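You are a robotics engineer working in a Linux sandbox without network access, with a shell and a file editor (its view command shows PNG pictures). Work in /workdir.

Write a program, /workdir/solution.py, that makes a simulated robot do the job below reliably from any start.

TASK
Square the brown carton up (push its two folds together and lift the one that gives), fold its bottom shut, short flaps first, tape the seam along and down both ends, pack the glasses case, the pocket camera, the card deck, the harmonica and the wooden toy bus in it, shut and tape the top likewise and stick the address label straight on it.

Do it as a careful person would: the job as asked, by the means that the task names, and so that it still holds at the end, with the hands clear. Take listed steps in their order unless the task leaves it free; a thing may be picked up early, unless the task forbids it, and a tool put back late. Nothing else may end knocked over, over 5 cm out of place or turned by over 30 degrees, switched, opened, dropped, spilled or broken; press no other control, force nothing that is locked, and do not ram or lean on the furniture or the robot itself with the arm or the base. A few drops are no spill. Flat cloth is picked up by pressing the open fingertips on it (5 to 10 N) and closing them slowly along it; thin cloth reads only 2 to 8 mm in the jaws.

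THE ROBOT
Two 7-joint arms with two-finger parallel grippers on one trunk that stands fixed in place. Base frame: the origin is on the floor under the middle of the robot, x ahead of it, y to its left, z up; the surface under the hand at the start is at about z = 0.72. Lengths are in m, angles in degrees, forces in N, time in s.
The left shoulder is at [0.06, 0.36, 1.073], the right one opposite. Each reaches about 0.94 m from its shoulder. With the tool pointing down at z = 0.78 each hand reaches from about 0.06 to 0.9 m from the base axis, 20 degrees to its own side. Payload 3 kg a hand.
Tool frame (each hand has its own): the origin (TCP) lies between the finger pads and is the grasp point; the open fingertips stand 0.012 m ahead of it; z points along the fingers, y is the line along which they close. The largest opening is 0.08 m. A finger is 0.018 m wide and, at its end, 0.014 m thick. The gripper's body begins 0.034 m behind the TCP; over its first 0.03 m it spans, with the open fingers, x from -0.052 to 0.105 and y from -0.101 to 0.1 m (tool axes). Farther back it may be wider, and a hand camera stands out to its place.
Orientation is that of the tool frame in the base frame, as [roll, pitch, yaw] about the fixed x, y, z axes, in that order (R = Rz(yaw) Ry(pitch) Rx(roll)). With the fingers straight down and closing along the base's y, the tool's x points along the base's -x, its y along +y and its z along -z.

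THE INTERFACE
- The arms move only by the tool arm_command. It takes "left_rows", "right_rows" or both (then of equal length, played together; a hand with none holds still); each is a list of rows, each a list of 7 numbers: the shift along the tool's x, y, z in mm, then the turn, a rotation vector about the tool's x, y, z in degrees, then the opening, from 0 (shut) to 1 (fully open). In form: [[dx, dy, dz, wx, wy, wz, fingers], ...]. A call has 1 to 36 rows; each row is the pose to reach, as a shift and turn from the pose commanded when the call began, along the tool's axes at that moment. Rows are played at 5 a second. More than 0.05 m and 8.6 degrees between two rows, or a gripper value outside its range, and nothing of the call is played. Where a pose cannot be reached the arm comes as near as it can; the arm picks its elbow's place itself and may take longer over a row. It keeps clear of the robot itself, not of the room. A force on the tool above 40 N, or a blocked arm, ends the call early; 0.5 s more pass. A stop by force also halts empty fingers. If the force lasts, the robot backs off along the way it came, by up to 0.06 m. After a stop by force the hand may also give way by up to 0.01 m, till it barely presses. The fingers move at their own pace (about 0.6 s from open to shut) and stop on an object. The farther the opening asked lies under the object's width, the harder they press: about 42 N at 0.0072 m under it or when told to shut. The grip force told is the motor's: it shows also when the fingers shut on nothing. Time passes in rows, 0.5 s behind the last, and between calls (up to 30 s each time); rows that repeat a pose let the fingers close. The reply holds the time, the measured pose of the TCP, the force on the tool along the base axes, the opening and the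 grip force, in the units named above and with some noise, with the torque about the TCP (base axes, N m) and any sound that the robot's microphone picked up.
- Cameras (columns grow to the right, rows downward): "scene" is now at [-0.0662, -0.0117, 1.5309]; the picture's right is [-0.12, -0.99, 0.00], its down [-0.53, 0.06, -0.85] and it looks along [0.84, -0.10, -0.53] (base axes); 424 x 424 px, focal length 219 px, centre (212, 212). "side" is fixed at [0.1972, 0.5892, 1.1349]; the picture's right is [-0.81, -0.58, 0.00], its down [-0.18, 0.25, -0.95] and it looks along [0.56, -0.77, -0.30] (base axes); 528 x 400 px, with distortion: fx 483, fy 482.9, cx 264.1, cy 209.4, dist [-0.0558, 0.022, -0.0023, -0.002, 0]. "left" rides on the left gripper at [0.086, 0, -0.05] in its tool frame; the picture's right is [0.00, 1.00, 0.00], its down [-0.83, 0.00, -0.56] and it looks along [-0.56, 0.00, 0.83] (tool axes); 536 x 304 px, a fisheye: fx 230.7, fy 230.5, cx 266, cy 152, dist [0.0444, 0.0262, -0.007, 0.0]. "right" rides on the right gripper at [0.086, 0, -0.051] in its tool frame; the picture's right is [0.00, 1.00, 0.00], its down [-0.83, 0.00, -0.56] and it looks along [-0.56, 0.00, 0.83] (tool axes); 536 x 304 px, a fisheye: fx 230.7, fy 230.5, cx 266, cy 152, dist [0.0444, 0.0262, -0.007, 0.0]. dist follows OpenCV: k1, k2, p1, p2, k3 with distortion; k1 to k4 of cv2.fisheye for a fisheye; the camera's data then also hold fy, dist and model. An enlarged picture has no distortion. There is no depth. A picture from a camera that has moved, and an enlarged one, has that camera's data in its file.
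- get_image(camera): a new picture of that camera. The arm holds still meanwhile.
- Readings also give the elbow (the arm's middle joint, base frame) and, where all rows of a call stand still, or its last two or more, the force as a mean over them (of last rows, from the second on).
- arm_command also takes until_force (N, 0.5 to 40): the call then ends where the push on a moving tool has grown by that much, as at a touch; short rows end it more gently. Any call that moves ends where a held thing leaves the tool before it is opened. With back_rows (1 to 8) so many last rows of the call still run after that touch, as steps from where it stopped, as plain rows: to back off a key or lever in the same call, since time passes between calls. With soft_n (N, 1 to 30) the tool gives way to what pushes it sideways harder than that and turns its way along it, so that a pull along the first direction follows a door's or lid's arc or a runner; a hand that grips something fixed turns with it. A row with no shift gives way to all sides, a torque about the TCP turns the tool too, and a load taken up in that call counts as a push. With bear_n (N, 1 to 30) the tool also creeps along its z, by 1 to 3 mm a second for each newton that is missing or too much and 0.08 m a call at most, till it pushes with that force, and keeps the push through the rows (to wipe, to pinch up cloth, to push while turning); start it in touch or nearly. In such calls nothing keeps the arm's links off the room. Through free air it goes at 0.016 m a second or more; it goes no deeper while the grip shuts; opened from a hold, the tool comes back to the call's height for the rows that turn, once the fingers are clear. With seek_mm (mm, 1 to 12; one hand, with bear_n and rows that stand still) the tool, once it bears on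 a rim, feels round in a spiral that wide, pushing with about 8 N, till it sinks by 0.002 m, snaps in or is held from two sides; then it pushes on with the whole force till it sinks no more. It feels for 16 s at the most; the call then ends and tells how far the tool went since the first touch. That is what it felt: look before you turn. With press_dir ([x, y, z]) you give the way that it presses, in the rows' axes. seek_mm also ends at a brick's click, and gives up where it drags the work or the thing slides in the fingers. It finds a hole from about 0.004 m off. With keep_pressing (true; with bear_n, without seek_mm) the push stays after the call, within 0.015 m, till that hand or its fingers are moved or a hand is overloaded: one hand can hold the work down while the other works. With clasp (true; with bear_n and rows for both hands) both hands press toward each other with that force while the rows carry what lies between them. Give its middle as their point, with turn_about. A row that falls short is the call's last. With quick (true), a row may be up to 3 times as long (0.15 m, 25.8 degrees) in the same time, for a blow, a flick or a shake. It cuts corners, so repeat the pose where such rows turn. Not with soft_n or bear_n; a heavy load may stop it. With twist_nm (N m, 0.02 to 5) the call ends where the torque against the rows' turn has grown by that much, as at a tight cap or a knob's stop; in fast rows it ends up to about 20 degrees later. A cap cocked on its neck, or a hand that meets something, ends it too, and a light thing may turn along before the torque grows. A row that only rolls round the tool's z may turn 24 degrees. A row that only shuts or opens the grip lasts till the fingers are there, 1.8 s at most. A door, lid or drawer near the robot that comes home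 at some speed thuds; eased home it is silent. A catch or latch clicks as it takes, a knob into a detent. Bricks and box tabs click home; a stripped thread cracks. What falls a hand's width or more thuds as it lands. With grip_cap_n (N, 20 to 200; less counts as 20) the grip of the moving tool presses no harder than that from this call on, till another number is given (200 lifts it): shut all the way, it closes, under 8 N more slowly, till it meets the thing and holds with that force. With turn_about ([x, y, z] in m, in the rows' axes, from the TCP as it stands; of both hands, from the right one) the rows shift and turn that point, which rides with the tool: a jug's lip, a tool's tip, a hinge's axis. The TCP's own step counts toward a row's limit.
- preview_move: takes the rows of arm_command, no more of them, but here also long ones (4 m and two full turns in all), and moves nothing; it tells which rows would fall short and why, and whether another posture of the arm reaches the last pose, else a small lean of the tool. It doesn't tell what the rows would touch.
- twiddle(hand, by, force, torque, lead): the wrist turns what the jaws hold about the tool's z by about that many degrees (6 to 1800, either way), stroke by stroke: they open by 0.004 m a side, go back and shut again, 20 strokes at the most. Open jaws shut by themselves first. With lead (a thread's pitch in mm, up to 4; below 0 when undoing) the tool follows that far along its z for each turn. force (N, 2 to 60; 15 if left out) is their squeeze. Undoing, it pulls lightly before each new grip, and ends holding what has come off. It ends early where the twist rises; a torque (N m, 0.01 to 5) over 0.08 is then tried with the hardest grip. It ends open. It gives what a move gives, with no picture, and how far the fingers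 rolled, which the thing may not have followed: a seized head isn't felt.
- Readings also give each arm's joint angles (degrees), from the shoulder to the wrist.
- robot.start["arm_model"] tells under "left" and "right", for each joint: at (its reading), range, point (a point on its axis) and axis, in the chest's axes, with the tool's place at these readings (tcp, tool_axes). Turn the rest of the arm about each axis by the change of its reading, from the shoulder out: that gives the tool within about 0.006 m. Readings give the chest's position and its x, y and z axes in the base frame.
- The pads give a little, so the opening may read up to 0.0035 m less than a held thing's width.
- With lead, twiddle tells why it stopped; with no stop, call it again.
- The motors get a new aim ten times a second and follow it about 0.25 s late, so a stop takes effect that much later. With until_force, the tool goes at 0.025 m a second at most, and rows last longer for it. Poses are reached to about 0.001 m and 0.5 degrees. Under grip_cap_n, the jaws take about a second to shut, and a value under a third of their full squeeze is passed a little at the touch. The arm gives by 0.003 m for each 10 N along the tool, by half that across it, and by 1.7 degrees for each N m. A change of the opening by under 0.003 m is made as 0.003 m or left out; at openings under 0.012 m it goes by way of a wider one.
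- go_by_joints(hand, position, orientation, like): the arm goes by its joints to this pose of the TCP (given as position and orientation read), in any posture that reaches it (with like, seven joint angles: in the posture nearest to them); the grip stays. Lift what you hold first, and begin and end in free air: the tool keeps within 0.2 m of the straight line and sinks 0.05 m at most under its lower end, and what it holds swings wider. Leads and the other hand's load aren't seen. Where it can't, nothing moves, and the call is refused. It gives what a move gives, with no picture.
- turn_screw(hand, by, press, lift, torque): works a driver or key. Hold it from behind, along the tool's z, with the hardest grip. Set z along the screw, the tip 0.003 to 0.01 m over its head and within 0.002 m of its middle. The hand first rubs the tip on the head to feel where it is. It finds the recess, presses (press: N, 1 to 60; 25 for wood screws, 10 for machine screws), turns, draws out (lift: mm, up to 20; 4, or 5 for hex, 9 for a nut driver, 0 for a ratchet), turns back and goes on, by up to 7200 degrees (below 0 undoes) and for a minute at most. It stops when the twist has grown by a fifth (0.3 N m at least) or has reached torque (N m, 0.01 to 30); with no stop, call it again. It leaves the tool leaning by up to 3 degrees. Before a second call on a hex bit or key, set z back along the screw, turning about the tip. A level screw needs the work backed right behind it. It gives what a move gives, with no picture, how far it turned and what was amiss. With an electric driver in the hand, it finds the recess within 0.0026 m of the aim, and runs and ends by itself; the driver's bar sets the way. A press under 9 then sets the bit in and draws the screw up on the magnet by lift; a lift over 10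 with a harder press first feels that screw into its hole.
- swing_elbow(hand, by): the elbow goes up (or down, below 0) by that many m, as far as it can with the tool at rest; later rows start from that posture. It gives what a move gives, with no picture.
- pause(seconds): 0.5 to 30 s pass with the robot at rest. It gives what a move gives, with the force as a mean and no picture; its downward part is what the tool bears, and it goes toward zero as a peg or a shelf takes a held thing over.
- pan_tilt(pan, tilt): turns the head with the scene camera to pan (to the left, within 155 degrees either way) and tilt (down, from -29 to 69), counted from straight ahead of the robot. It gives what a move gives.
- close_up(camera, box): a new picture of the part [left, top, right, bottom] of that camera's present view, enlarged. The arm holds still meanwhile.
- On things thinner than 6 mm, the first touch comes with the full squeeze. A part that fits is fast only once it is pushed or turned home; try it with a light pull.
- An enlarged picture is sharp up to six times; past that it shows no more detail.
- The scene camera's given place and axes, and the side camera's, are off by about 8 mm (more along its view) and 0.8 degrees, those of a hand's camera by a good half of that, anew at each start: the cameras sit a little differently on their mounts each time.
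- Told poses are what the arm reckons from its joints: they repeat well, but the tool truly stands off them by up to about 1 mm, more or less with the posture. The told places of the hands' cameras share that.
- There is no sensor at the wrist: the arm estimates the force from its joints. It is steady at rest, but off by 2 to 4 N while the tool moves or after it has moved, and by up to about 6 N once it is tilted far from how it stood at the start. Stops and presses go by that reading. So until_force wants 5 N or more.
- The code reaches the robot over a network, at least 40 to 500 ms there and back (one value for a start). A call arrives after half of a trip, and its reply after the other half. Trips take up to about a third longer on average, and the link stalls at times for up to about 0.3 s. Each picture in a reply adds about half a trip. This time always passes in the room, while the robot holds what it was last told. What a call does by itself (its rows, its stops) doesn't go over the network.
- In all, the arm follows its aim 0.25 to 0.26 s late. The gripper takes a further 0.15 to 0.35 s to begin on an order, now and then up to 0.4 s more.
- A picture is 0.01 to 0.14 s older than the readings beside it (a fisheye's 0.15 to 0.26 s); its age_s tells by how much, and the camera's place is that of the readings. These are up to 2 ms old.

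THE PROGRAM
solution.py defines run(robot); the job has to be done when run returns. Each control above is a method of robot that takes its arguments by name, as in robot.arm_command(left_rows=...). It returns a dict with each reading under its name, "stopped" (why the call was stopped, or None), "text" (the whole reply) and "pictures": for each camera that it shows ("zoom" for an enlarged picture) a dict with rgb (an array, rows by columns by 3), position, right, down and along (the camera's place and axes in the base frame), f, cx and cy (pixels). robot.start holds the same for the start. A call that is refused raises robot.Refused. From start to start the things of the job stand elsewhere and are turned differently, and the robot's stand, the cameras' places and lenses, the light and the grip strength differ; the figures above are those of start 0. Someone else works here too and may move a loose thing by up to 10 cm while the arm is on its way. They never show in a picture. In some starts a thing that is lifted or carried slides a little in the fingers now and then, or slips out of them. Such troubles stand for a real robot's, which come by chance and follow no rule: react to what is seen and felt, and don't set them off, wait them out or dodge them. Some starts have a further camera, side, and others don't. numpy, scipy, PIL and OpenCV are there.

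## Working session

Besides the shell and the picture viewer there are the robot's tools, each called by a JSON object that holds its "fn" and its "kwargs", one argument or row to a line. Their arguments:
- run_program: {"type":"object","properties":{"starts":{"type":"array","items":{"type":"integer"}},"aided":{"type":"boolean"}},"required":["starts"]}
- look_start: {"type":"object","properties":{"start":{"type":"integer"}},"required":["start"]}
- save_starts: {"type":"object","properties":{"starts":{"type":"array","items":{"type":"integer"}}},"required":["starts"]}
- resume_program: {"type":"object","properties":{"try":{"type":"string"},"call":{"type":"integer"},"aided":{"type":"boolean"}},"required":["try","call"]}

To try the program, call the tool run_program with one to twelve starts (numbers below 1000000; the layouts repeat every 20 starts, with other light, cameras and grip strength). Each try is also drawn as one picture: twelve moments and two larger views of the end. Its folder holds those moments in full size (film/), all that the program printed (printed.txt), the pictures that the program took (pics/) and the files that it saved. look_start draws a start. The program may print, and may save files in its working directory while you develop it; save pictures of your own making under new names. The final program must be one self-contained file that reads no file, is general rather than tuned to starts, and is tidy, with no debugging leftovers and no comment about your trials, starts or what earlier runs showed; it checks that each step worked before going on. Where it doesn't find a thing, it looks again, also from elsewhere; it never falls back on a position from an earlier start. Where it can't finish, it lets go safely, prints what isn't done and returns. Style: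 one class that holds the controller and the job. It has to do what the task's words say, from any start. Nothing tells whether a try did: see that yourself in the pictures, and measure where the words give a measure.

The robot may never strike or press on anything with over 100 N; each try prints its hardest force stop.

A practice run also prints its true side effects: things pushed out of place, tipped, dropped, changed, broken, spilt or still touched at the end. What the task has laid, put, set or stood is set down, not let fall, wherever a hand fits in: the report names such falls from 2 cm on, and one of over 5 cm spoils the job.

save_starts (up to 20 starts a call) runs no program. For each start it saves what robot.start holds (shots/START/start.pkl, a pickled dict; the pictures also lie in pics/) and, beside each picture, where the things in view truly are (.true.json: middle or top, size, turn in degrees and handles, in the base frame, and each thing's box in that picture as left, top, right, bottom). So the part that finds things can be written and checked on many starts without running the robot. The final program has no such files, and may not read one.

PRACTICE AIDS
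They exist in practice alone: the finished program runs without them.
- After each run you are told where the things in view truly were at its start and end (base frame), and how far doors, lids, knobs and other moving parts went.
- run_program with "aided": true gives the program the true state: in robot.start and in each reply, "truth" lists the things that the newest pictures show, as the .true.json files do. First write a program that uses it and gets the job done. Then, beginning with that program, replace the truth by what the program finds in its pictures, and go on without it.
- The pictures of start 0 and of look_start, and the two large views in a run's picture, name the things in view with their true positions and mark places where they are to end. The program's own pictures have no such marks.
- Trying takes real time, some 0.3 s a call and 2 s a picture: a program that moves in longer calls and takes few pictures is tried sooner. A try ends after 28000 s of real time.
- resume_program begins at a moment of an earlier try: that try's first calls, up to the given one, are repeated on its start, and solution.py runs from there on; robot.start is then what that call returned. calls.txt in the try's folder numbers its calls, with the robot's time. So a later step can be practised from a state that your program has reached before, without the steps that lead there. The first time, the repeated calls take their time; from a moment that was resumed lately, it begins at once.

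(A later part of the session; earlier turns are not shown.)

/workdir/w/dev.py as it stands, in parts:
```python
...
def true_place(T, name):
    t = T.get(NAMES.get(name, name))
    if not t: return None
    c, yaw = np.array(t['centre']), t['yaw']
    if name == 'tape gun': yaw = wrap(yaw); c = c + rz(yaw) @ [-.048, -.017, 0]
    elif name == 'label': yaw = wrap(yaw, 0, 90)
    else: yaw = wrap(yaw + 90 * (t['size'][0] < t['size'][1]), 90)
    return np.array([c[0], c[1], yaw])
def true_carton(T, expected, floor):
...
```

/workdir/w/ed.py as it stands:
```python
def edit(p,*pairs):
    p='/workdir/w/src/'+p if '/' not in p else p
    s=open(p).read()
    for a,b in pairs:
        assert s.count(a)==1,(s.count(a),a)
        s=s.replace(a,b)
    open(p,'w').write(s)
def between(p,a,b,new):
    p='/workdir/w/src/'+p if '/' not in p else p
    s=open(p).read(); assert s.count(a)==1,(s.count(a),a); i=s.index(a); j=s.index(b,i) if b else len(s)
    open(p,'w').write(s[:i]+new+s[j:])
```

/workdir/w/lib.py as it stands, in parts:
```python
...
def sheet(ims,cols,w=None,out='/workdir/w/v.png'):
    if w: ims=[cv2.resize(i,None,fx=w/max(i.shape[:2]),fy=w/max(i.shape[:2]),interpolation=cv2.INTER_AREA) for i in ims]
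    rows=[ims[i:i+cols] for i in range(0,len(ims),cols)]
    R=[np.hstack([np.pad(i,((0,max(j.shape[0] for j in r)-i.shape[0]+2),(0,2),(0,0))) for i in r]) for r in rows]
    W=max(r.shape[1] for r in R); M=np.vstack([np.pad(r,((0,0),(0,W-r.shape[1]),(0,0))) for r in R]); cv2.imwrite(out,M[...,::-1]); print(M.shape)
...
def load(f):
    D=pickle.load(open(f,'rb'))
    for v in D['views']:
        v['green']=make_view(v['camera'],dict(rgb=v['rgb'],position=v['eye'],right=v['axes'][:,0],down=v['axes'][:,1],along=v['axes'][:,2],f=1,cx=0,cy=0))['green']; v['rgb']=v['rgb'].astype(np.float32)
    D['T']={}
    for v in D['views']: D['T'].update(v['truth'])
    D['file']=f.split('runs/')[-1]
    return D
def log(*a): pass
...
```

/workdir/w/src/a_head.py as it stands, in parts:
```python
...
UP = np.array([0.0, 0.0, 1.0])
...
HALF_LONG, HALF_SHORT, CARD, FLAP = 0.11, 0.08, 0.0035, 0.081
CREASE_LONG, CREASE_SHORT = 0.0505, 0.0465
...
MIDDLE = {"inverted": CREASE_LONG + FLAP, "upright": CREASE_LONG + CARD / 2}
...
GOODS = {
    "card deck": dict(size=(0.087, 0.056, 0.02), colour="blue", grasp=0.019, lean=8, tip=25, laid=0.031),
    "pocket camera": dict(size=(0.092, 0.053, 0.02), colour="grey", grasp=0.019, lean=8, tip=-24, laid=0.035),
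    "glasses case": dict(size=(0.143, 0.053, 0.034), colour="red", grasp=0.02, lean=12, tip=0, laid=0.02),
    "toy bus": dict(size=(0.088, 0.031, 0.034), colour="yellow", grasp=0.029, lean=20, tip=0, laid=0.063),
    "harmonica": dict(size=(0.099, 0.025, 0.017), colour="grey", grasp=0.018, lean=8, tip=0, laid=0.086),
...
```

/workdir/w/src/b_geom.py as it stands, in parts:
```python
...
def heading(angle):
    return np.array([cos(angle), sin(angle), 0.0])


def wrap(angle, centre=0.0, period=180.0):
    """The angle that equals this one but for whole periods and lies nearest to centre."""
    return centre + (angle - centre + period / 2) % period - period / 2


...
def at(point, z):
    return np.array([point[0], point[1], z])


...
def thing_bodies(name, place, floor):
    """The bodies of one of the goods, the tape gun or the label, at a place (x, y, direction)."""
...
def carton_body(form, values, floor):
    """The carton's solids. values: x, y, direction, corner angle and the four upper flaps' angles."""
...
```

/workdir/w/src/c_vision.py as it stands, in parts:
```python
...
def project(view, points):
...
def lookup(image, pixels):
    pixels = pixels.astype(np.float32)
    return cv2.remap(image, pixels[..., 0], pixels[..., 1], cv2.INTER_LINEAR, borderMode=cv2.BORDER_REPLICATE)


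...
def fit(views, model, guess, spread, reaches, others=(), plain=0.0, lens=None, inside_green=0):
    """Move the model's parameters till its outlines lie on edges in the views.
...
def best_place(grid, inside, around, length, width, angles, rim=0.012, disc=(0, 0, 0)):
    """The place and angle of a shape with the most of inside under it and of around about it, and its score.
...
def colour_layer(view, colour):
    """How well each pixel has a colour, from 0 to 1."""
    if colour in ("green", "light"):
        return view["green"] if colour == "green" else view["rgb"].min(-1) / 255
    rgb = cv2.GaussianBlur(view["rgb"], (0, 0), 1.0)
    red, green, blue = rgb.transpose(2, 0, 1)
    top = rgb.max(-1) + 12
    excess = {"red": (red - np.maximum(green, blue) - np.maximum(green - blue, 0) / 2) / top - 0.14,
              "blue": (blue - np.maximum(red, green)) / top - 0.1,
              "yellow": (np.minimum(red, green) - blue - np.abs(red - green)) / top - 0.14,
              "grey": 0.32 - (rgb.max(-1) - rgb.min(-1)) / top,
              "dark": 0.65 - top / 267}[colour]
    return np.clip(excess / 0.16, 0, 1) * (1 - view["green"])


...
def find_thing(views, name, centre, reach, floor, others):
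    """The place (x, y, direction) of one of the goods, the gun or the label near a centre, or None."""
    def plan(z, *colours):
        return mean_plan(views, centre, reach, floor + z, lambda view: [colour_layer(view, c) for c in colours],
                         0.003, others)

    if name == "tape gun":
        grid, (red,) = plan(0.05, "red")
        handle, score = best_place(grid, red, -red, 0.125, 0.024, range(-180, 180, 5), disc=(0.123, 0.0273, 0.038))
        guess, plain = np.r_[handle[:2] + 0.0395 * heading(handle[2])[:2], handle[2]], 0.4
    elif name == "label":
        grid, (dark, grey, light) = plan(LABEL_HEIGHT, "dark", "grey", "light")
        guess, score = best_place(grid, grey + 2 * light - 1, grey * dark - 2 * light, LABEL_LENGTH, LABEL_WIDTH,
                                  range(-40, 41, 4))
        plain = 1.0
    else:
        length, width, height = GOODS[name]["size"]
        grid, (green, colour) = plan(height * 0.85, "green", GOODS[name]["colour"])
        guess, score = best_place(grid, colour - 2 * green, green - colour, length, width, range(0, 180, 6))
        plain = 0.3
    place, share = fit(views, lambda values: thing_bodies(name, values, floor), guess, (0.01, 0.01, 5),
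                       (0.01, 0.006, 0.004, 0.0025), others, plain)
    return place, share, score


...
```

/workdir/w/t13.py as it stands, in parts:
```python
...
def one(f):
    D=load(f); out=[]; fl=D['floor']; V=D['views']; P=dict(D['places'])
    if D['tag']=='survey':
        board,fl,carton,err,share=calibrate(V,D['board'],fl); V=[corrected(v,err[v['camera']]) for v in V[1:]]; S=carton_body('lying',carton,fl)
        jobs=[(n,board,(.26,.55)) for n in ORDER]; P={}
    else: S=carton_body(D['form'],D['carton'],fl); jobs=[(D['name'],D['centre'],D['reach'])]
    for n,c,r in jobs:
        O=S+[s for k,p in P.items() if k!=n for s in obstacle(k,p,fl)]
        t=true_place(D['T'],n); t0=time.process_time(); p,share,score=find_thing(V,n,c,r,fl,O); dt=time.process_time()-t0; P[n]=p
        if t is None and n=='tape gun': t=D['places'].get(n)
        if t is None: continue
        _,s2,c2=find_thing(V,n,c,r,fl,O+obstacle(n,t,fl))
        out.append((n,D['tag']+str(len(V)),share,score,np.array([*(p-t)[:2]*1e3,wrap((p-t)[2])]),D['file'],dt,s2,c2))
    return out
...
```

View /workdir/w/v.png

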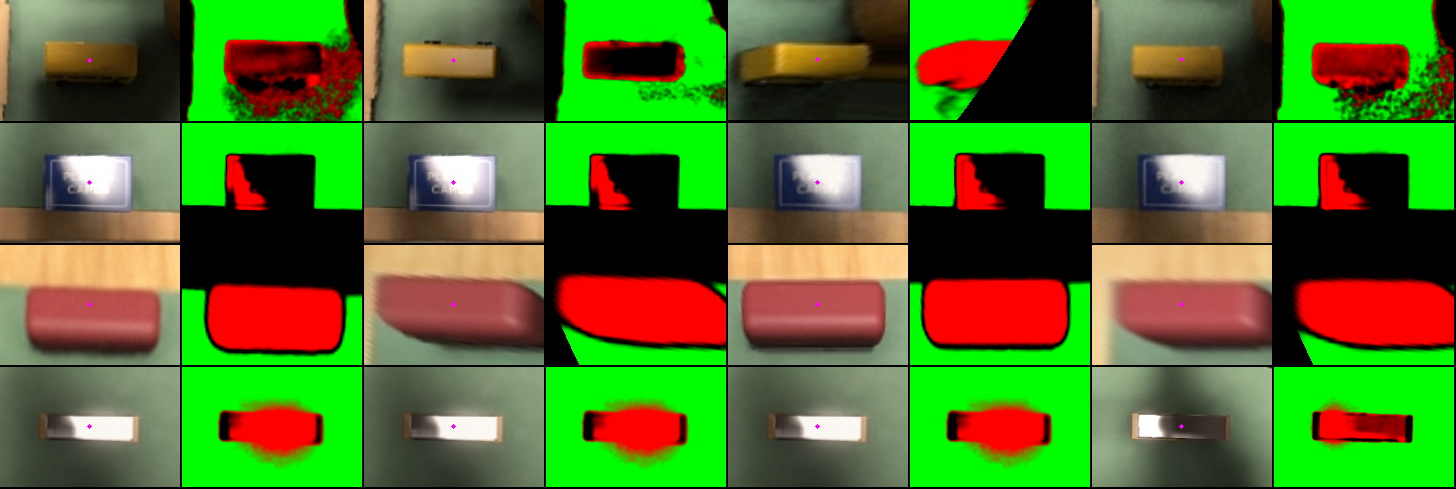

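```bash
cd /workdir; cat > /tmp/e1.py <<'EOF'
exec(open('/workdir/w/ed.py').read())
edit('c_vision.py',
('''        grid, (green, colour) = plan(height * 0.85, "green", GOODS[name]["colour"])
        guess, score = best_place(grid, colour - 2 * green, green - colour, length, width, range(0, 180, 6))
''','''        grid, (green, other, colour) = plan(height * 0.85, "green", "not green", GOODS[name]["colour"])
        guess, score = best_place(grid, colour + other - green - 1, green - colour, length, width, range(0, 180, 6))
'''),
('''    if colour in ("green", "light"):
        return view["green"] if colour == "green" else view["rgb"].min(-1) / 255
''','''    plain = {"green": view["green"], "not green": 1 - view["green"], "light": view["rgb"].min(-1) / 255}
    if colour in plain:
        return plain[colour]
'''),
('np.abs(red - green)) / top - 0.14','np.abs(red - green)) / top - 0.08'))
EOF
python /tmp/e1.py; sed -i 's/O+obstacle(n,t,fl))/O+[s+[0,0,.003] for d in(-.006,.006) for e in(-.006,.006) for s in obstacle(n,t+[d,e,0],fl)])/' w/t13.py; time OMP_NUM_THREADS=1 python w/t13.py runs/07[3-9]*/v*_find.pkl runs/07[3-9]*/v*_survey.pkl | cut -c1-200
```

```text
card deck find1 16 share 0.88 score 0.82 prod 0.81 | absent 0.50 0.31 | mean [-0.3  0.  -0.4] max [1.3 2.3 1.1] BAD [] 0.3s
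card deck find2 8 share 0.86 score 0.96 prod 0.86 | absent 0.42 0.14 | mean [-0.3 -0.1 -0.3] max [1.2 2.1 0.7] BAD [] 0.2s
card deck survey8 6 share 0.97 score 1.42 prod 1.38 | absent 0.64 0.68 | mean [ 0.2  0.5 -0.1] max [0.5 1.4 0.6] BAD [] 1.9s
glasses case find1 20 share 0.96 score 1.34 prod 1.30 | absent 0.50 0.33 | mean [-0.5  0.4 -0.5] max [1.9 2.1 1. ] BAD [] 0.3s
glasses case find2 10 share 0.97 score 1.38 prod 1.37 | absent 0.30 0.28 | mean [-0.5  0.2 -0.4] max [1.7 2.1 0.7] BAD [] 0.3s
glasses case survey8 6 share 0.82 score 1.03 prod 0.87 | absent 0.55 0.44 | mean [-0.2  0.2 -0.3] max [1.1 1.2 0.7] BAD [] 2.1s
harmonica find1 10 share 0.82 score 1.09 prod 0.90 | absent 0.50 0.55 | mean [-1.2 -1.3  0. ] max [2.1 3.5 0.5] BAD [] 0.2s
harmonica find2 5 share 0.84 score 1.23 prod 1.16 | absent 0.09 -0.03 | mean [-1.3 -1.2 -0.1] max [2.  3.  0.3] BAD [] 0.2s
harmonica survey8 6 share 0.86 score 1.25 prod 1.12 | absent 0.62 0.71 | mean [ 0.3  0.1 -0.1] max [1.  0.9 0.5] BAD [] 1.9s
label find1 4 share 0.68 score 1.25 prod 0.86 | absent 0.58 0.78 | mean [ 4.9  0.7 -0.2] max [10.7  1.9  0.3] BAD [] 0.3s
label find2 2 share 1.00 score 1.37 prod 1.37 | absent 0.40 -0.08 | mean [-0.7  0.8 -0.2] max [0.8 1.8 0.2] BAD [] 0.3s
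label survey8 6 share 0.98 score 1.28 prod 1.27 | absent 0.46 1.01 | mean [-0.8 -0.2 -0.2] max [1.9 1.6 0.6] BAD [] 1.8s
pocket camera find1 18 share 0.77 score 1.41 prod 1.22 | absent 0.60 0.58 | mean [-0.2  1.6 -0.1] max [3.5 4.6 3.5] BAD [] 0.3s
pocket camera find2 9 share 0.73 score 1.42 prod 1.16 | absent 0.41 0.39 | mean [ 0.6  1.3 -0. ] max [3.3 4.5 1.3] BAD [] 0.3s
pocket camera survey8 6 share 0.65 score 1.52 prod 1.01 | absent 0.32 0.74 | mean [-1.4  1.7  0.7] max [2.1 2.4 4. ] BAD [] 2.0s
tape gun find1 32 share 0.93 score 0.69 prod 0.66 | absent 0.99 0.45 | mean [-0.1 -0.2 -0.6] max [2.2 1.6 2.9] BAD [] 0.5s
tape gun find2 16 share 0.94 score 0.58 prod 0.56 | absent 0.52 0.41 | mean [-0.1 -0.1 -0.6] max [2.  1.5 1. ] BAD [] 0.4s
tape gun survey8 6 share 0.93 score 0.58 prod 0.55 | absent 1.00 0.34 | mean [-0.4  0.2 -0.2] max [2.3 1.4 0.5] BAD [] 1.8s
toy bus find1 10 share 0.80 score 1.55 prod 1.28 | absent 0.36 0.42 | mean [-0.9 -1.2  0. ] max [1.4 3.5 0.8] BAD [] 0.2s
toy bus find2 5 share 0.88 score 1.56 prod 1.40 | absent 0.46 0.24 | mean [-0.8 -0.8  0.2] max [1.2 2.  0.9] BAD [] 0.2s
toy bus survey8 6 share 0.91 score 0.90 prod 0.84 | absent 0.56 0.57 | mean [-0.5 -0.5 -0. ] max [1.9 1.9 0.6] BAD [] 2.0s
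real	2m41.337s
user	4m56.946s
sys	0m2.397s
```

```bash
cd /workdir; cat > /tmp/e1.py <<'EOF'
exec(open('/workdir/w/ed.py').read())
edit('c_vision.py',
('best_place(grid, red, -red, 0.125, 0.024, range(-180, 180, 5), disc=(0.123, 0.0273, 0.038))','best_place(grid, 1.6 * red, -1.6 * red, 0.125, 0.024, range(-180, 180, 5),\n                                   disc=(0.123, 0.0273, 0.038))'),
('    return place, share, score\n','    return place if share * score > 0.6 else None\n'))
EOF
cp w/src/c_vision.py /tmp/c_vision_scores.py; python /tmp/e1.py; cat w/t8.py; ls runs/*/v*_tape.pkl; OMP_NUM_THREADS=1 python w/t8.py runs/07[1-9]*/v*_tape.pkl
```

```text
exec(open('/workdir/w/lib.py').read())
ims=[]
for f in sys.argv[1:]:
    D=load(f); c=D['carton']; top=at(c,D['floor']+MIDDLE[D['form']]+CREASE_LONG+CARD/2); a,b=heading(c[2]),heading(c[2]+90)
    for w,s in zip(D['views'],(1,-1)):
        d,y=np.mgrid[-.01:.11:.001,-.09:.09:.001]
        P=top+a*s*(HALF_LONG+CARD)+b*y[...,None]-UP*d[...,None]
        im=lookup(w['rgb'],project(w,P)); m=np.median(im[30:],(0,1)); 
        sm=cv2.GaussianBlur(im,(0,0),2); sat=(sm[...,0]-sm[...,2])/(sm[...,0]+sm[...,2]+1)
        ims.append(np.clip(im/m.max()*140,0,255).astype(np.uint8)); ims.append(np.repeat(np.clip((sat-np.median(sat[30:]))*600+100,0,255).astype(np.uint8)[...,None],3,2))
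        print(D['file'],s,m,np.round((sat[:,75:105].mean(1)-np.r_['1',sat[:,35:58],sat[:,122:145]].mean(1))[15::10],2))
sheet([cv2.resize(i,None,fx=1.6,fy=1.6) for i in ims],4)
runs/071_start3/v012_tape.pkl
runs/071_start8/v012_tape.pkl
runs/073_start3/v063_tape.pkl
runs/074_start8/v023_tape.pkl
runs/075_start8/v014_tape.pkl
runs/076_start0/v014_tape.pkl
runs/076_start17/v014_tape.pkl
runs/076_start2/v014_tape.pkl
runs/077_start11/v014_tape.pkl
runs/078_start17/v025_tape.pkl
runs/079_start17/v014_tape.pkl
runs/079_start17/v067_tape.pkl
071_start3/v012_tape.pkl 1 [64.9839 48.0518 24.9375] [ 0.3   0.15  0.04  0.   -0.07 -0.07 -0.07 -0.07 -0.01  0.    0.  ]
071_start3/v012_tape.pkl -1 [41.5    30.1055 17.4688] [ 0.15  0.08 -0.   -0.   -0.01 -0.01 -0.04 -0.03 -0.01 -0.05 -0.02]
071_start8/v012_tape.pkl 1 [73.125  52.7656 26.4219] [ 0.14 -0.01 -0.   -0.   -0.01 -0.01 -0.01 -0.   -0.   -0.   -0.01]
071_start8/v012_tape.pkl -1 [31.0869 22.8438 10.959 ] [ 0.34  0.43  0.4   0.39  0.01  0.01 -0.01 -0.01 -0.02 -0.02 -0.02]
073_start3/v063_tape.pkl 1 [44.5063 38.0625 18.9688] [ 0.02 -0.08 -0.08 -0.1  -0.11 -0.08 -0.01 -0.01  0.05  0.3   0.05]
073_start3/v063_tape.pkl -1 [51.8438 38.7344 17.5625] [ 0.38  0.28  0.24  0.22  0.19  0.12  0.11  0.06  0.01 -0.    0.18]
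074_start8/v023_tape.pkl 1 [61.1978 43.8755 21.0625] [ 0.16  0.   -0.01 -0.03 -0.04 -0.05 -0.01 -0.02 -0.01 -0.01 -0.02]
074_start8/v023_tape.pkl -1 [32.9707 25.3008 13.0234] [ 0.06 -0.01 -0.02 -0.03 -0.01 -0.01 -0.   -0.01 -0.01 -0.01 -0.01]
075_start8/v014_tape.pkl 1 [61.9375 44.0972 21.0938] [ 0.17 -0.01 -0.03 -0.03 -0.05 -0.05 -0.   -0.01 -0.   -0.01 -0.  ]
075_start8/v014_tape.pkl -1 [28.5625 20.7422  9.5625] [ 0.42  0.41  0.4   0.41  0.37  0.38  0.01 -0.01 -0.02  0.01 -0.  ]
076_start0/v014_tape.pkl 1 [74.3594 53.0801 27.6953] [ 0.32  0.27  0.12 -0.    0.05  0.01 -0.03 -0.01 -0.    0.01  0.01]
076_start0/v014_tape.pkl -1 [40.7632 29.7793 16.5527] [ 0.05  0.02  0.01  0.02  0.02  0.02  0.03  0.    0.02 -0.03  0.01]
076_start17/v014_tape.pkl 1 [78.6392 54.3599 29.0312] [ 0.34  0.25  0.08  0.04  0.01 -0.04 -0.04 -0.03 -0.03  0.01  0.  ]
076_start17/v014_tape.pkl -1 [29.479  22.0278 12.    ] [ 0.03  0.03  0.01  0.02  0.01  0.01 -0.   -0.    0.02 -0.07 -0.01]
076_start2/v014_tape.pkl 1 [72.3594 50.     24.4609] [ 0.09  0.03  0.02  0.01 -0.01 -0.02 -0.01 -0.   -0.01 -0.   -0.01]
076_start2/v014_tape.pkl -1 [37.3711 26.0996 13.7593] [ 0.38  0.41  0.36  0.36  0.38  0.36  0.05  0.01 -0.01 -0.   -0.01]
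077_start11/v014_tape.pkl 1 [63.6445 47.9204 23.4463] [ 0.19 -0.04 -0.06 -0.06 -0.08 -0.08 -0.01 -0.   -0.   -0.02 -0.01]
077_start11/v014_tape.pkl -1 [31.7017 21.0063 10.543 ] [ 0.25  0.45  0.38  0.38  0.33  0.02  0.01 -0.   -0.01 -0.03 -0.02]
078_start17/v025_tape.pkl 1 [74.9062 52.8438 27.918 ] [ 0.23  0.16 -0.04 -0.05 -0.05 -0.06 -0.05  0.01 -0.01 -0.   -0.01]
078_start17/v025_tape.pkl -1 [28.0254 19.8125 10.2041] [ 0.42  0.36  0.32  0.37  0.36  0.31 -0.01 -0.02 -0.01 -0.02 -0.02]
079_start17/v014_tape.pkl 1 [61.8408 44.0117 22.6406] [ 0.16 -0.02 -0.02 -0.04 -0.05 -0.05 -0.   -0.01 -0.   -0.   -0.01]
079_start17/v014_tape.pkl -1 [29.2109 20.436  10.8438] [ 0.26  0.46  0.43  0.39  0.38  0.37  0.04 -0.06 -0.04  0.   -0.  ]
079_start17/v067_tape.pkl 1 [52.335  42.0352 22.3086] [ 0.06 -0.03 -0.04 -0.05 -0.07 -0.07 -0.03 -0.05 -0.05  0.15  0.04]
079_start17/v067_tape.pkl -1 [35.9375 28.083  12.1016] [ 0.29  0.31  0.26  0.22  0.2   0.1   0.08  0.02 -0.02 -0.05  0.28]
(2328, 1160, 3)
```

View /workdir/w/v.png

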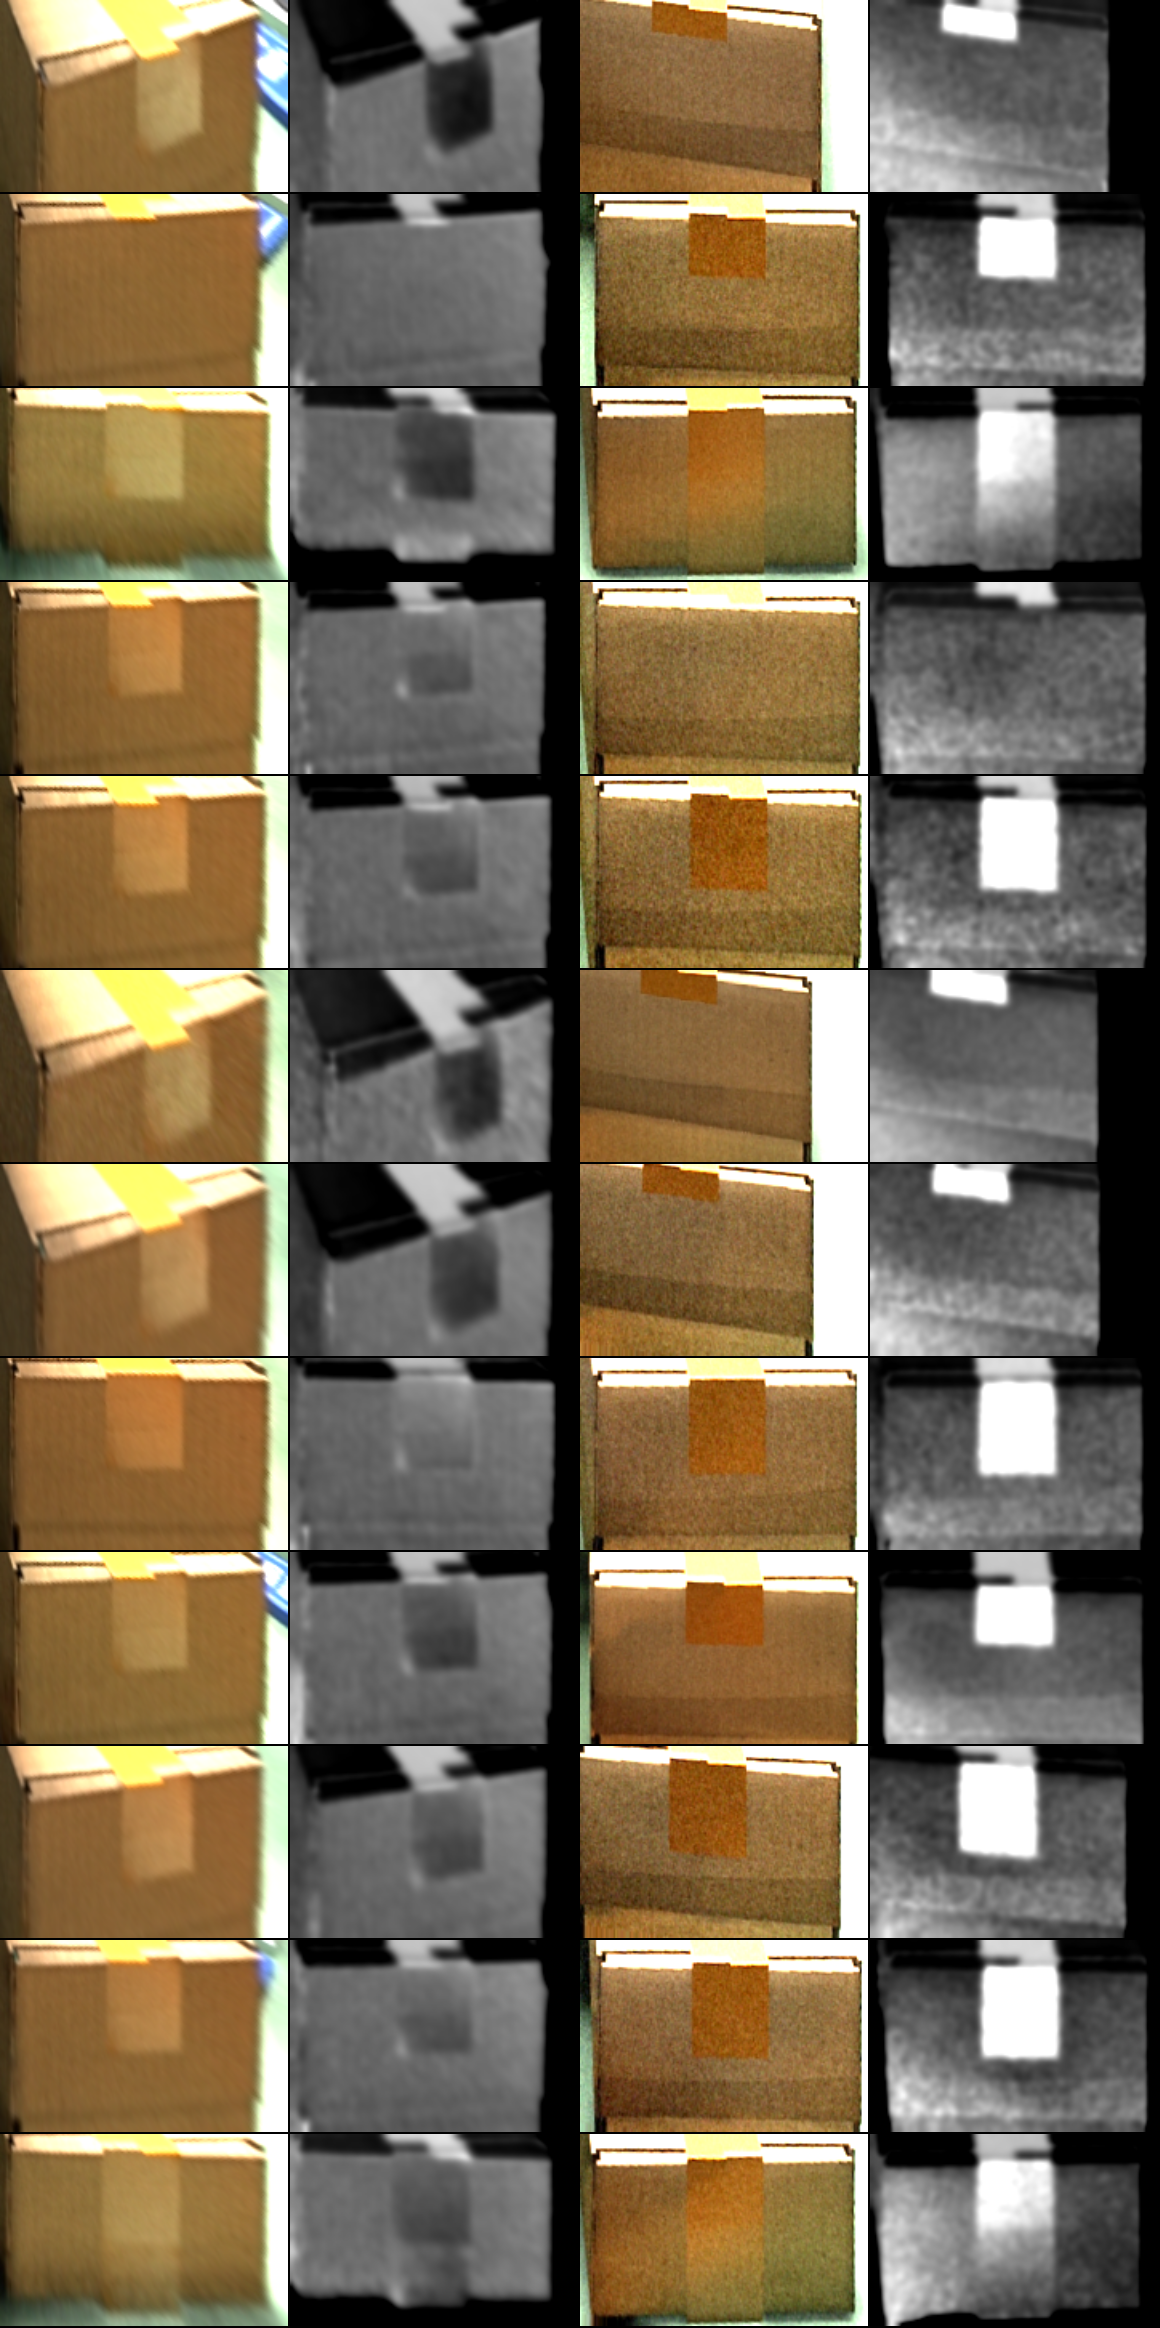

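```bash
cd /workdir; cat >> w/src/c_vision.py <<'EOF'


def patch_colour(view, centre, u, v):
    """The mean colour of a patch that spans u and v either way from its centre."""
    steps = np.linspace(-1, 1, 9)[:, None]
    return lookup(view["rgb"], project(view, centre + steps[:, None] * u + steps * v)).mean((0, 1))


def stripe(view, centre, along, across):
    """By what part the colour about a point of the seam stands out from that on both sides of it."""
    left, first, second, right = (np.log(patch_colour(view, centre + across * aside, along * 0.006, across * 0.005) + 3)
                                  for aside in (-0.04, -0.011, 0.011, 0.04))
    steps = np.array([first - left, second - right])
    return float(np.maximum(steps.min(0), -steps.max(0)).max())
EOF
cat > w/t14.py <<'EOF'
exec(open('/workdir/w/lib.py').read())
for f in sys.argv[1:]:
    D=load(f); c=D['carton']; fm,t=true_carton(D['T'],c,D['floor']); c=c if t is None else t
    top=at(c,D['floor']+MIDDLE[D['form']]+CREASE_LONG+CARD/2); a,b=heading(c[2]),heading(c[2]+90); o=D['file'][:16]
    for w,s in zip(D['views'],(1,-1)): o+=' %s'%np.round([stripe(w,top+a*s*(HALF_LONG+CARD)-UP*d,UP,b) for d in(.03,.05,.075)],2)
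    for w in D['views']: o+=' top %s'%np.round([stripe(w,top+a*s,a,b) for s in(-.09,0,.09)],2)
    print(o,t is not None)
EOF
OMP_NUM_THREADS=1 python w/t14.py runs/07[1-9]*/v*_tape.pkl; cat > /tmp/g.py <<'EOF'
exec(open('/workdir/w/lib.py').read())
for f in sorted(glob.glob('/workdir/runs/07[3-9]*/v*_carton.pkl')):
    D=load(f); fm,c=true_carton(D['T'],D['carton'],D['floor'])
    if c is None or fm=='lying' or min(c[[4,6]])<80: continue
    top=at(c,D['floor']+MIDDLE[fm]+CREASE_LONG+CARD/2); a,b=heading(c[2]),heading(c[2]+90)
    if D['stage'] in (7,19) or 'start17' in f: print(D['file'],D['stage'],*[(w['camera'][0],np.round([stripe(w,top+a*s,a,b) for s in(-.09,0,.09)],2)) for w in D['views']])
EOF
OMP_NUM_THREADS=1 python /tmp/g.py | sed 's/array//g' | cut -c1-190
```

```text
071_start3/v012_ [0.51 0.44 0.03] [-0.    0.03  0.02] top [0.7  0.2  0.66] top [0.65 0.29 0.77] True
071_start8/v012_ [-0.    0.01  0.  ] [ 0.93 -0.01 -0.02] top [0.76 0.53 0.56] top [0.72 0.52 0.66] True
073_start3/v063_ [0.3  0.29 0.02] [0.48 0.21 0.05] top [0.87 0.55 0.62] top [0.82 0.5  0.64] True
074_start8/v023_ [0.24 0.28 0.01] [-0.05 -0.01  0.  ] top [0.84 0.59 0.62] top [0.79 0.59 0.7 ] True
075_start8/v014_ [ 0.3   0.33 -0.  ] [0.97 0.87 0.06] top [0.83 0.59 0.64] top [0.81 0.6  0.76] True
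076_start0/v014_ [ 0.43  0.32 -0.01] [-0.01 -0.03 -0.04] top [0.7  0.03 0.67] top [0.65 0.06 0.79] True
076_start17/v014 [0.45 0.39 0.01] [ 0.01 -0.03 -0.05] top [0.72 0.26 0.69] top [0.66 0.18 0.76] True
076_start2/v014_ [ 0.22  0.21 -0.01] [0.8  0.84 0.02] top [0.87 0.6  0.63] top [0.82 0.61 0.71] True
077_start11/v014 [ 0.27  0.31 -0.  ] [ 0.96  0.24 -0.  ] top [0.84 0.58 0.63] top [0.81 0.57 0.75] True
078_start17/v025 [ 0.34  0.34 -0.  ] [0.87 0.84 0.09] top [0.76 0.48 0.66] top [0.71 0.39 0.75] True
079_start17/v014 [ 0.26  0.26 -0.  ] [ 0.94  0.78 -0.01] top [0.83 0.58 0.63] top [0.78 0.54 0.68] True
079_start17/v067 [0.24 0.3  0.22] [0.42 0.18 0.12] top [0.89 0.62 0.64] top [0.81 0.53 0.65] False
073_start3/v064_carton.pkl 19 ('l', ([0.75, 0.82, 0.89])) ('r', ([0.83, 0.84, 0.84])) ('s', ([0.79, 0.83, 0.82]))
073_start3/v069_carton.pkl 19 ('l', ([0.65, 0.01, 0.84])) ('r', ([0.72, 0.02, 0.83])) ('s', ([0.66, 0.03, 0.83]))
076_start0/v015_carton.pkl 7 ('l', ([0.71, 0.82, 0.87])) ('r', ([0.72, 0.67, 0.68])) ('s', ([0.72, 0.84, 0.88]))
076_start17/v007_carton.pkl 5 ('r', ([-0.27,  0.01, -0.  ])) ('r', ([-0.29, -0.09, -0.03])) ('l', ([-0.17, -0.1 , -0.03])) ('s', ([ 0.32, -0.1 ,  0.14]))
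076_start17/v015_carton.pkl 7 ('l', ([0.7 , 0.81, 0.89])) ('r', ([0.73, 0.65, 0.67])) ('s', ([0.73, 0.85, 0.9 ]))
076_start17/v060_carton.pkl 17 ('r', ([-0.31,  0.01, -0.  ])) ('r', ([-0.23, -0.02,  0.02])) ('l', ([-0.32, -0.03,  0.02])) ('s', ([ 0.48, -0.02,  0.14]))
076_start2/v015_carton.pkl 7 ('l', ([0.73, 0.69, 0.74])) ('r', ([0.75, 0.66, 0.66])) ('s', ([0.8 , 0.85, 0.9 ]))
077_start11/v015_carton.pkl 7 ('l', ([0.74, 0.81, 0.88])) ('r', ([0.8 , 0.8 , 0.85])) ('s', ([0.82, 0.85, 0.91]))
079_start17/v007_carton.pkl 5 ('r', ([-0.26,  0.01, -0.01])) ('r', ([-0.28, -0.11, -0.05])) ('l', ([-0.14, -0.14, -0.06])) ('s', ([0.55, 0.18, 0.16]))
079_start17/v015_carton.pkl 7 ('l', ([0.76, 0.79, 0.88])) ('r', ([0.82, 0.81, 0.85])) ('s', ([0.8 , 0.83, 0.89]))
079_start17/v060_carton.pkl 17 ('r', ([-0.38,  0.01,  0.01])) ('r', ([-0.19, -0.02,  0.  ])) ('l', ([-0.4 , -0.03,  0.  ])) ('s', ([ 0.4 , -0.02,  0.15]))
079_start17/v068_carton.pkl 19 ('l', ([0.78, 0.84, 0.86])) ('r', ([0.86, 0.84, 0.84])) ('s', ([0.82, 0.84, 0.85]))
```

```bash
cd /workdir; cat > /tmp/g.py <<'EOF'
exec(open('/workdir/w/lib.py').read())
ims=[]
for tag in('inside','held'):
  for f in sorted(glob.glob('/workdir/runs/079*/v*_%s.pkl'%tag))[:5]:
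    D=load(f); v=D['views'][0]; ims.append((255*(v['rgb']/255)**.75).astype(np.uint8)[:,90:446])
sheet(ims,5,300)
EOF
OMP_NUM_THREADS=1 python /tmp/g.py; grep -h "truth" runs/079_start17/log.txt runs/076_start{0,2,17}/log.txt | grep -v "brown\|incomplete" | awk '{print $2,$3,$4,$5,$6,$7,$8,$9,$10,$11,$12}' | sed -n 1,21p
```

```text
(516, 1510, 3)
card deck [0.589, 0.09, 0.829] yaw -80.0 tilt 0 [0.819, 0.838]
card deck [0.692, -0.303, 0.746] yaw -180.0 tilt 0 [0.736, 0.755]
pocket camera [0.588, 0.091, 0.833] yaw -80.0 tilt 0 [0.819, 0.847]
card deck [0.691, -0.302, 0.746] yaw -179.0 tilt 0 [0.736, 0.755]
pocket camera [0.683, -0.138, 0.75] yaw -179.0 tilt 0 [0.736, 0.764]
glasses case [0.589, 0.087, 0.836] yaw -88.0 tilt 0 [0.819, 0.853]
card deck [0.691, -0.302, 0.746] yaw -179.0 tilt 0 [0.736, 0.755]
pocket camera [0.683, -0.138, 0.75] yaw -179.0 tilt 0 [0.736, 0.764]
glasses case [0.687, -0.221, 0.75] yaw 2.0 tilt 0 [0.732, 0.767]
toy bus [0.703, -0.493, 0.833] yaw -89.0 tilt 15 [0.811, 0.854]
card deck [0.691, -0.302, 0.746] yaw -179.0 tilt 0 [0.736, 0.755]
pocket camera [0.683, -0.138, 0.75] yaw -179.0 tilt 0 [0.736, 0.764]
glasses case [0.687, -0.221, 0.75] yaw 2.0 tilt 0 [0.732, 0.767]
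toy bus [0.688, -0.221, 0.784] yaw 3.0 tilt 0 [0.767, 0.801]
harmonica [0.666, 0.091, 0.829] yaw -90.0 tilt 0 [0.819, 0.839] 
card deck [0.691, -0.302, 0.746] yaw -179.0 tilt 0 [0.736, 0.755]
pocket camera [0.683, -0.138, 0.75] yaw -179.0 tilt 0 [0.736, 0.764]
glasses case [0.687, -0.221, 0.75] yaw 2.0 tilt 0 [0.732, 0.767]
toy bus [0.688, -0.221, 0.784] yaw 3.0 tilt 0 [0.767, 0.801]
harmonica [0.688, -0.216, 0.811] yaw 1.0 tilt 0 [0.801, 0.821] 
label [0.711, -0.155, 0.921] yaw -108.0 tilt 65 [0.869, 0.974] 
```

View /workdir/w/v.png

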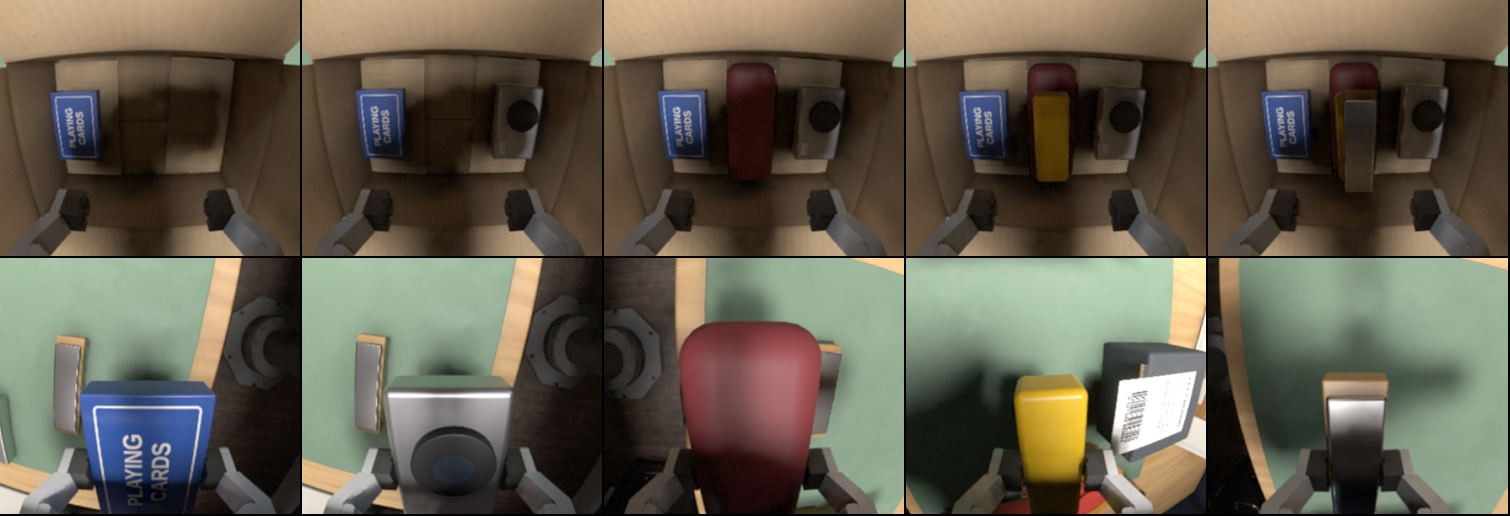

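```bash
cd /workdir; cat > /tmp/g.py <<'EOF'
exec(open('/workdir/w/lib.py').read())
N=list(GOODS)
for f in sorted(glob.glob('/workdir/runs/07[3-9]*/v*_inside.pkl')):
    D=load(f); c=D['carton']; o=D['file'][:18]
    for n in N[len(D['packed'])-1:][:2]:
        g=GOODS[n]; lv=D['floor']+(2*CARD if g['tip'] else CARD+g['laid']-g['grasp']); al=heading(wrap(c[2],90))
        guess=np.r_[c[:2]-np.sign(g['tip'])*.081*al[:2],c[2]+90]; S=carton_body('upright',c,D['floor']); S=[s for i,s in enumerate(S) if i%3!=2]
        p,sh=fit(D['views'],lambda v:thing_bodies(n,v,lv),guess,(.012,.012,6),(.012,.007,.004,.0025),S,1.0); t=true_place(D['T'],n)
        o+=' | %s %.2f'%(n,sh)+(' %s'%np.round([*(p-t)[:2]*1e3,wrap((p-t)[2])],1) if n in D['packed'] else '')
    print(o)
EOF
OMP_NUM_THREADS=1 python /tmp/g.py
```

```text
073_start3/v042_in | glasses case 0.97 [-0.5  1.  -0.6] | toy bus 0.55
073_start3/v048_in | toy bus 0.98 [-0.4  0.2 -0.3] | harmonica 0.64
073_start3/v054_in | harmonica 0.95 [-1.9  0.8  0.2]
076_start0/v026_in | card deck 0.78 [0.9 2.1 3.6] | pocket camera 0.53
076_start0/v035_in | pocket camera 0.97 [ 0.6 -1.3 -0.8] | glasses case 0.86
076_start0/v044_in | glasses case 1.00 [-0.6 -0.6 -0.1] | toy bus 0.71
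076_start0/v050_in | toy bus 1.00 [ 0.1 -0.1 -0.2] | harmonica 0.62
076_start0/v056_in | harmonica 1.00 [0.  0.3 0.4]
076_start17/v026_i | card deck 0.64 [-0.7  4.1 -0.5] | pocket camera 0.56
076_start17/v035_i | pocket camera 0.89 [ 1.5 -1.  -0.4] | glasses case 0.75
076_start17/v044_i | glasses case 1.00 [ 0.1 -0.1  0.2] | toy bus 0.46
076_start17/v050_i | toy bus 1.00 [-0.6 -0.8  0.3] | harmonica 0.66
076_start17/v056_i | harmonica 0.86 [-5.9  0.8 -0.1]
076_start2/v026_in | card deck 0.77 [-1.3  6.6 -0.3] | pocket camera 0.56
076_start2/v039_in | pocket camera 0.98 [-1.   0.8 -0.2] | glasses case 0.79
076_start2/v048_in | glasses case 0.99 [-1.1  1.6 -0.6] | toy bus 0.48
076_start2/v054_in | toy bus 1.00 [-0.2  0.7  0.3] | harmonica 0.70
076_start2/v060_in | harmonica 0.93 [-1.2  1.4  0.1]
079_start17/v026_i | card deck 0.66 [-0.7  4.3  0.3] | pocket camera 0.45
079_start17/v035_i | pocket camera 0.95 [-0.8 -1.1 -0.4] | glasses case 0.76
079_start17/v044_i | glasses case 0.97 [ 0.3 -0.4 -0. ] | toy bus 0.46
079_start17/v050_i | toy bus 1.00 [-0.5 -0.  -0.1] | harmonica 0.55
079_start17/v056_i | harmonica 0.95 [-5.2 -0.2 -0.2]
```

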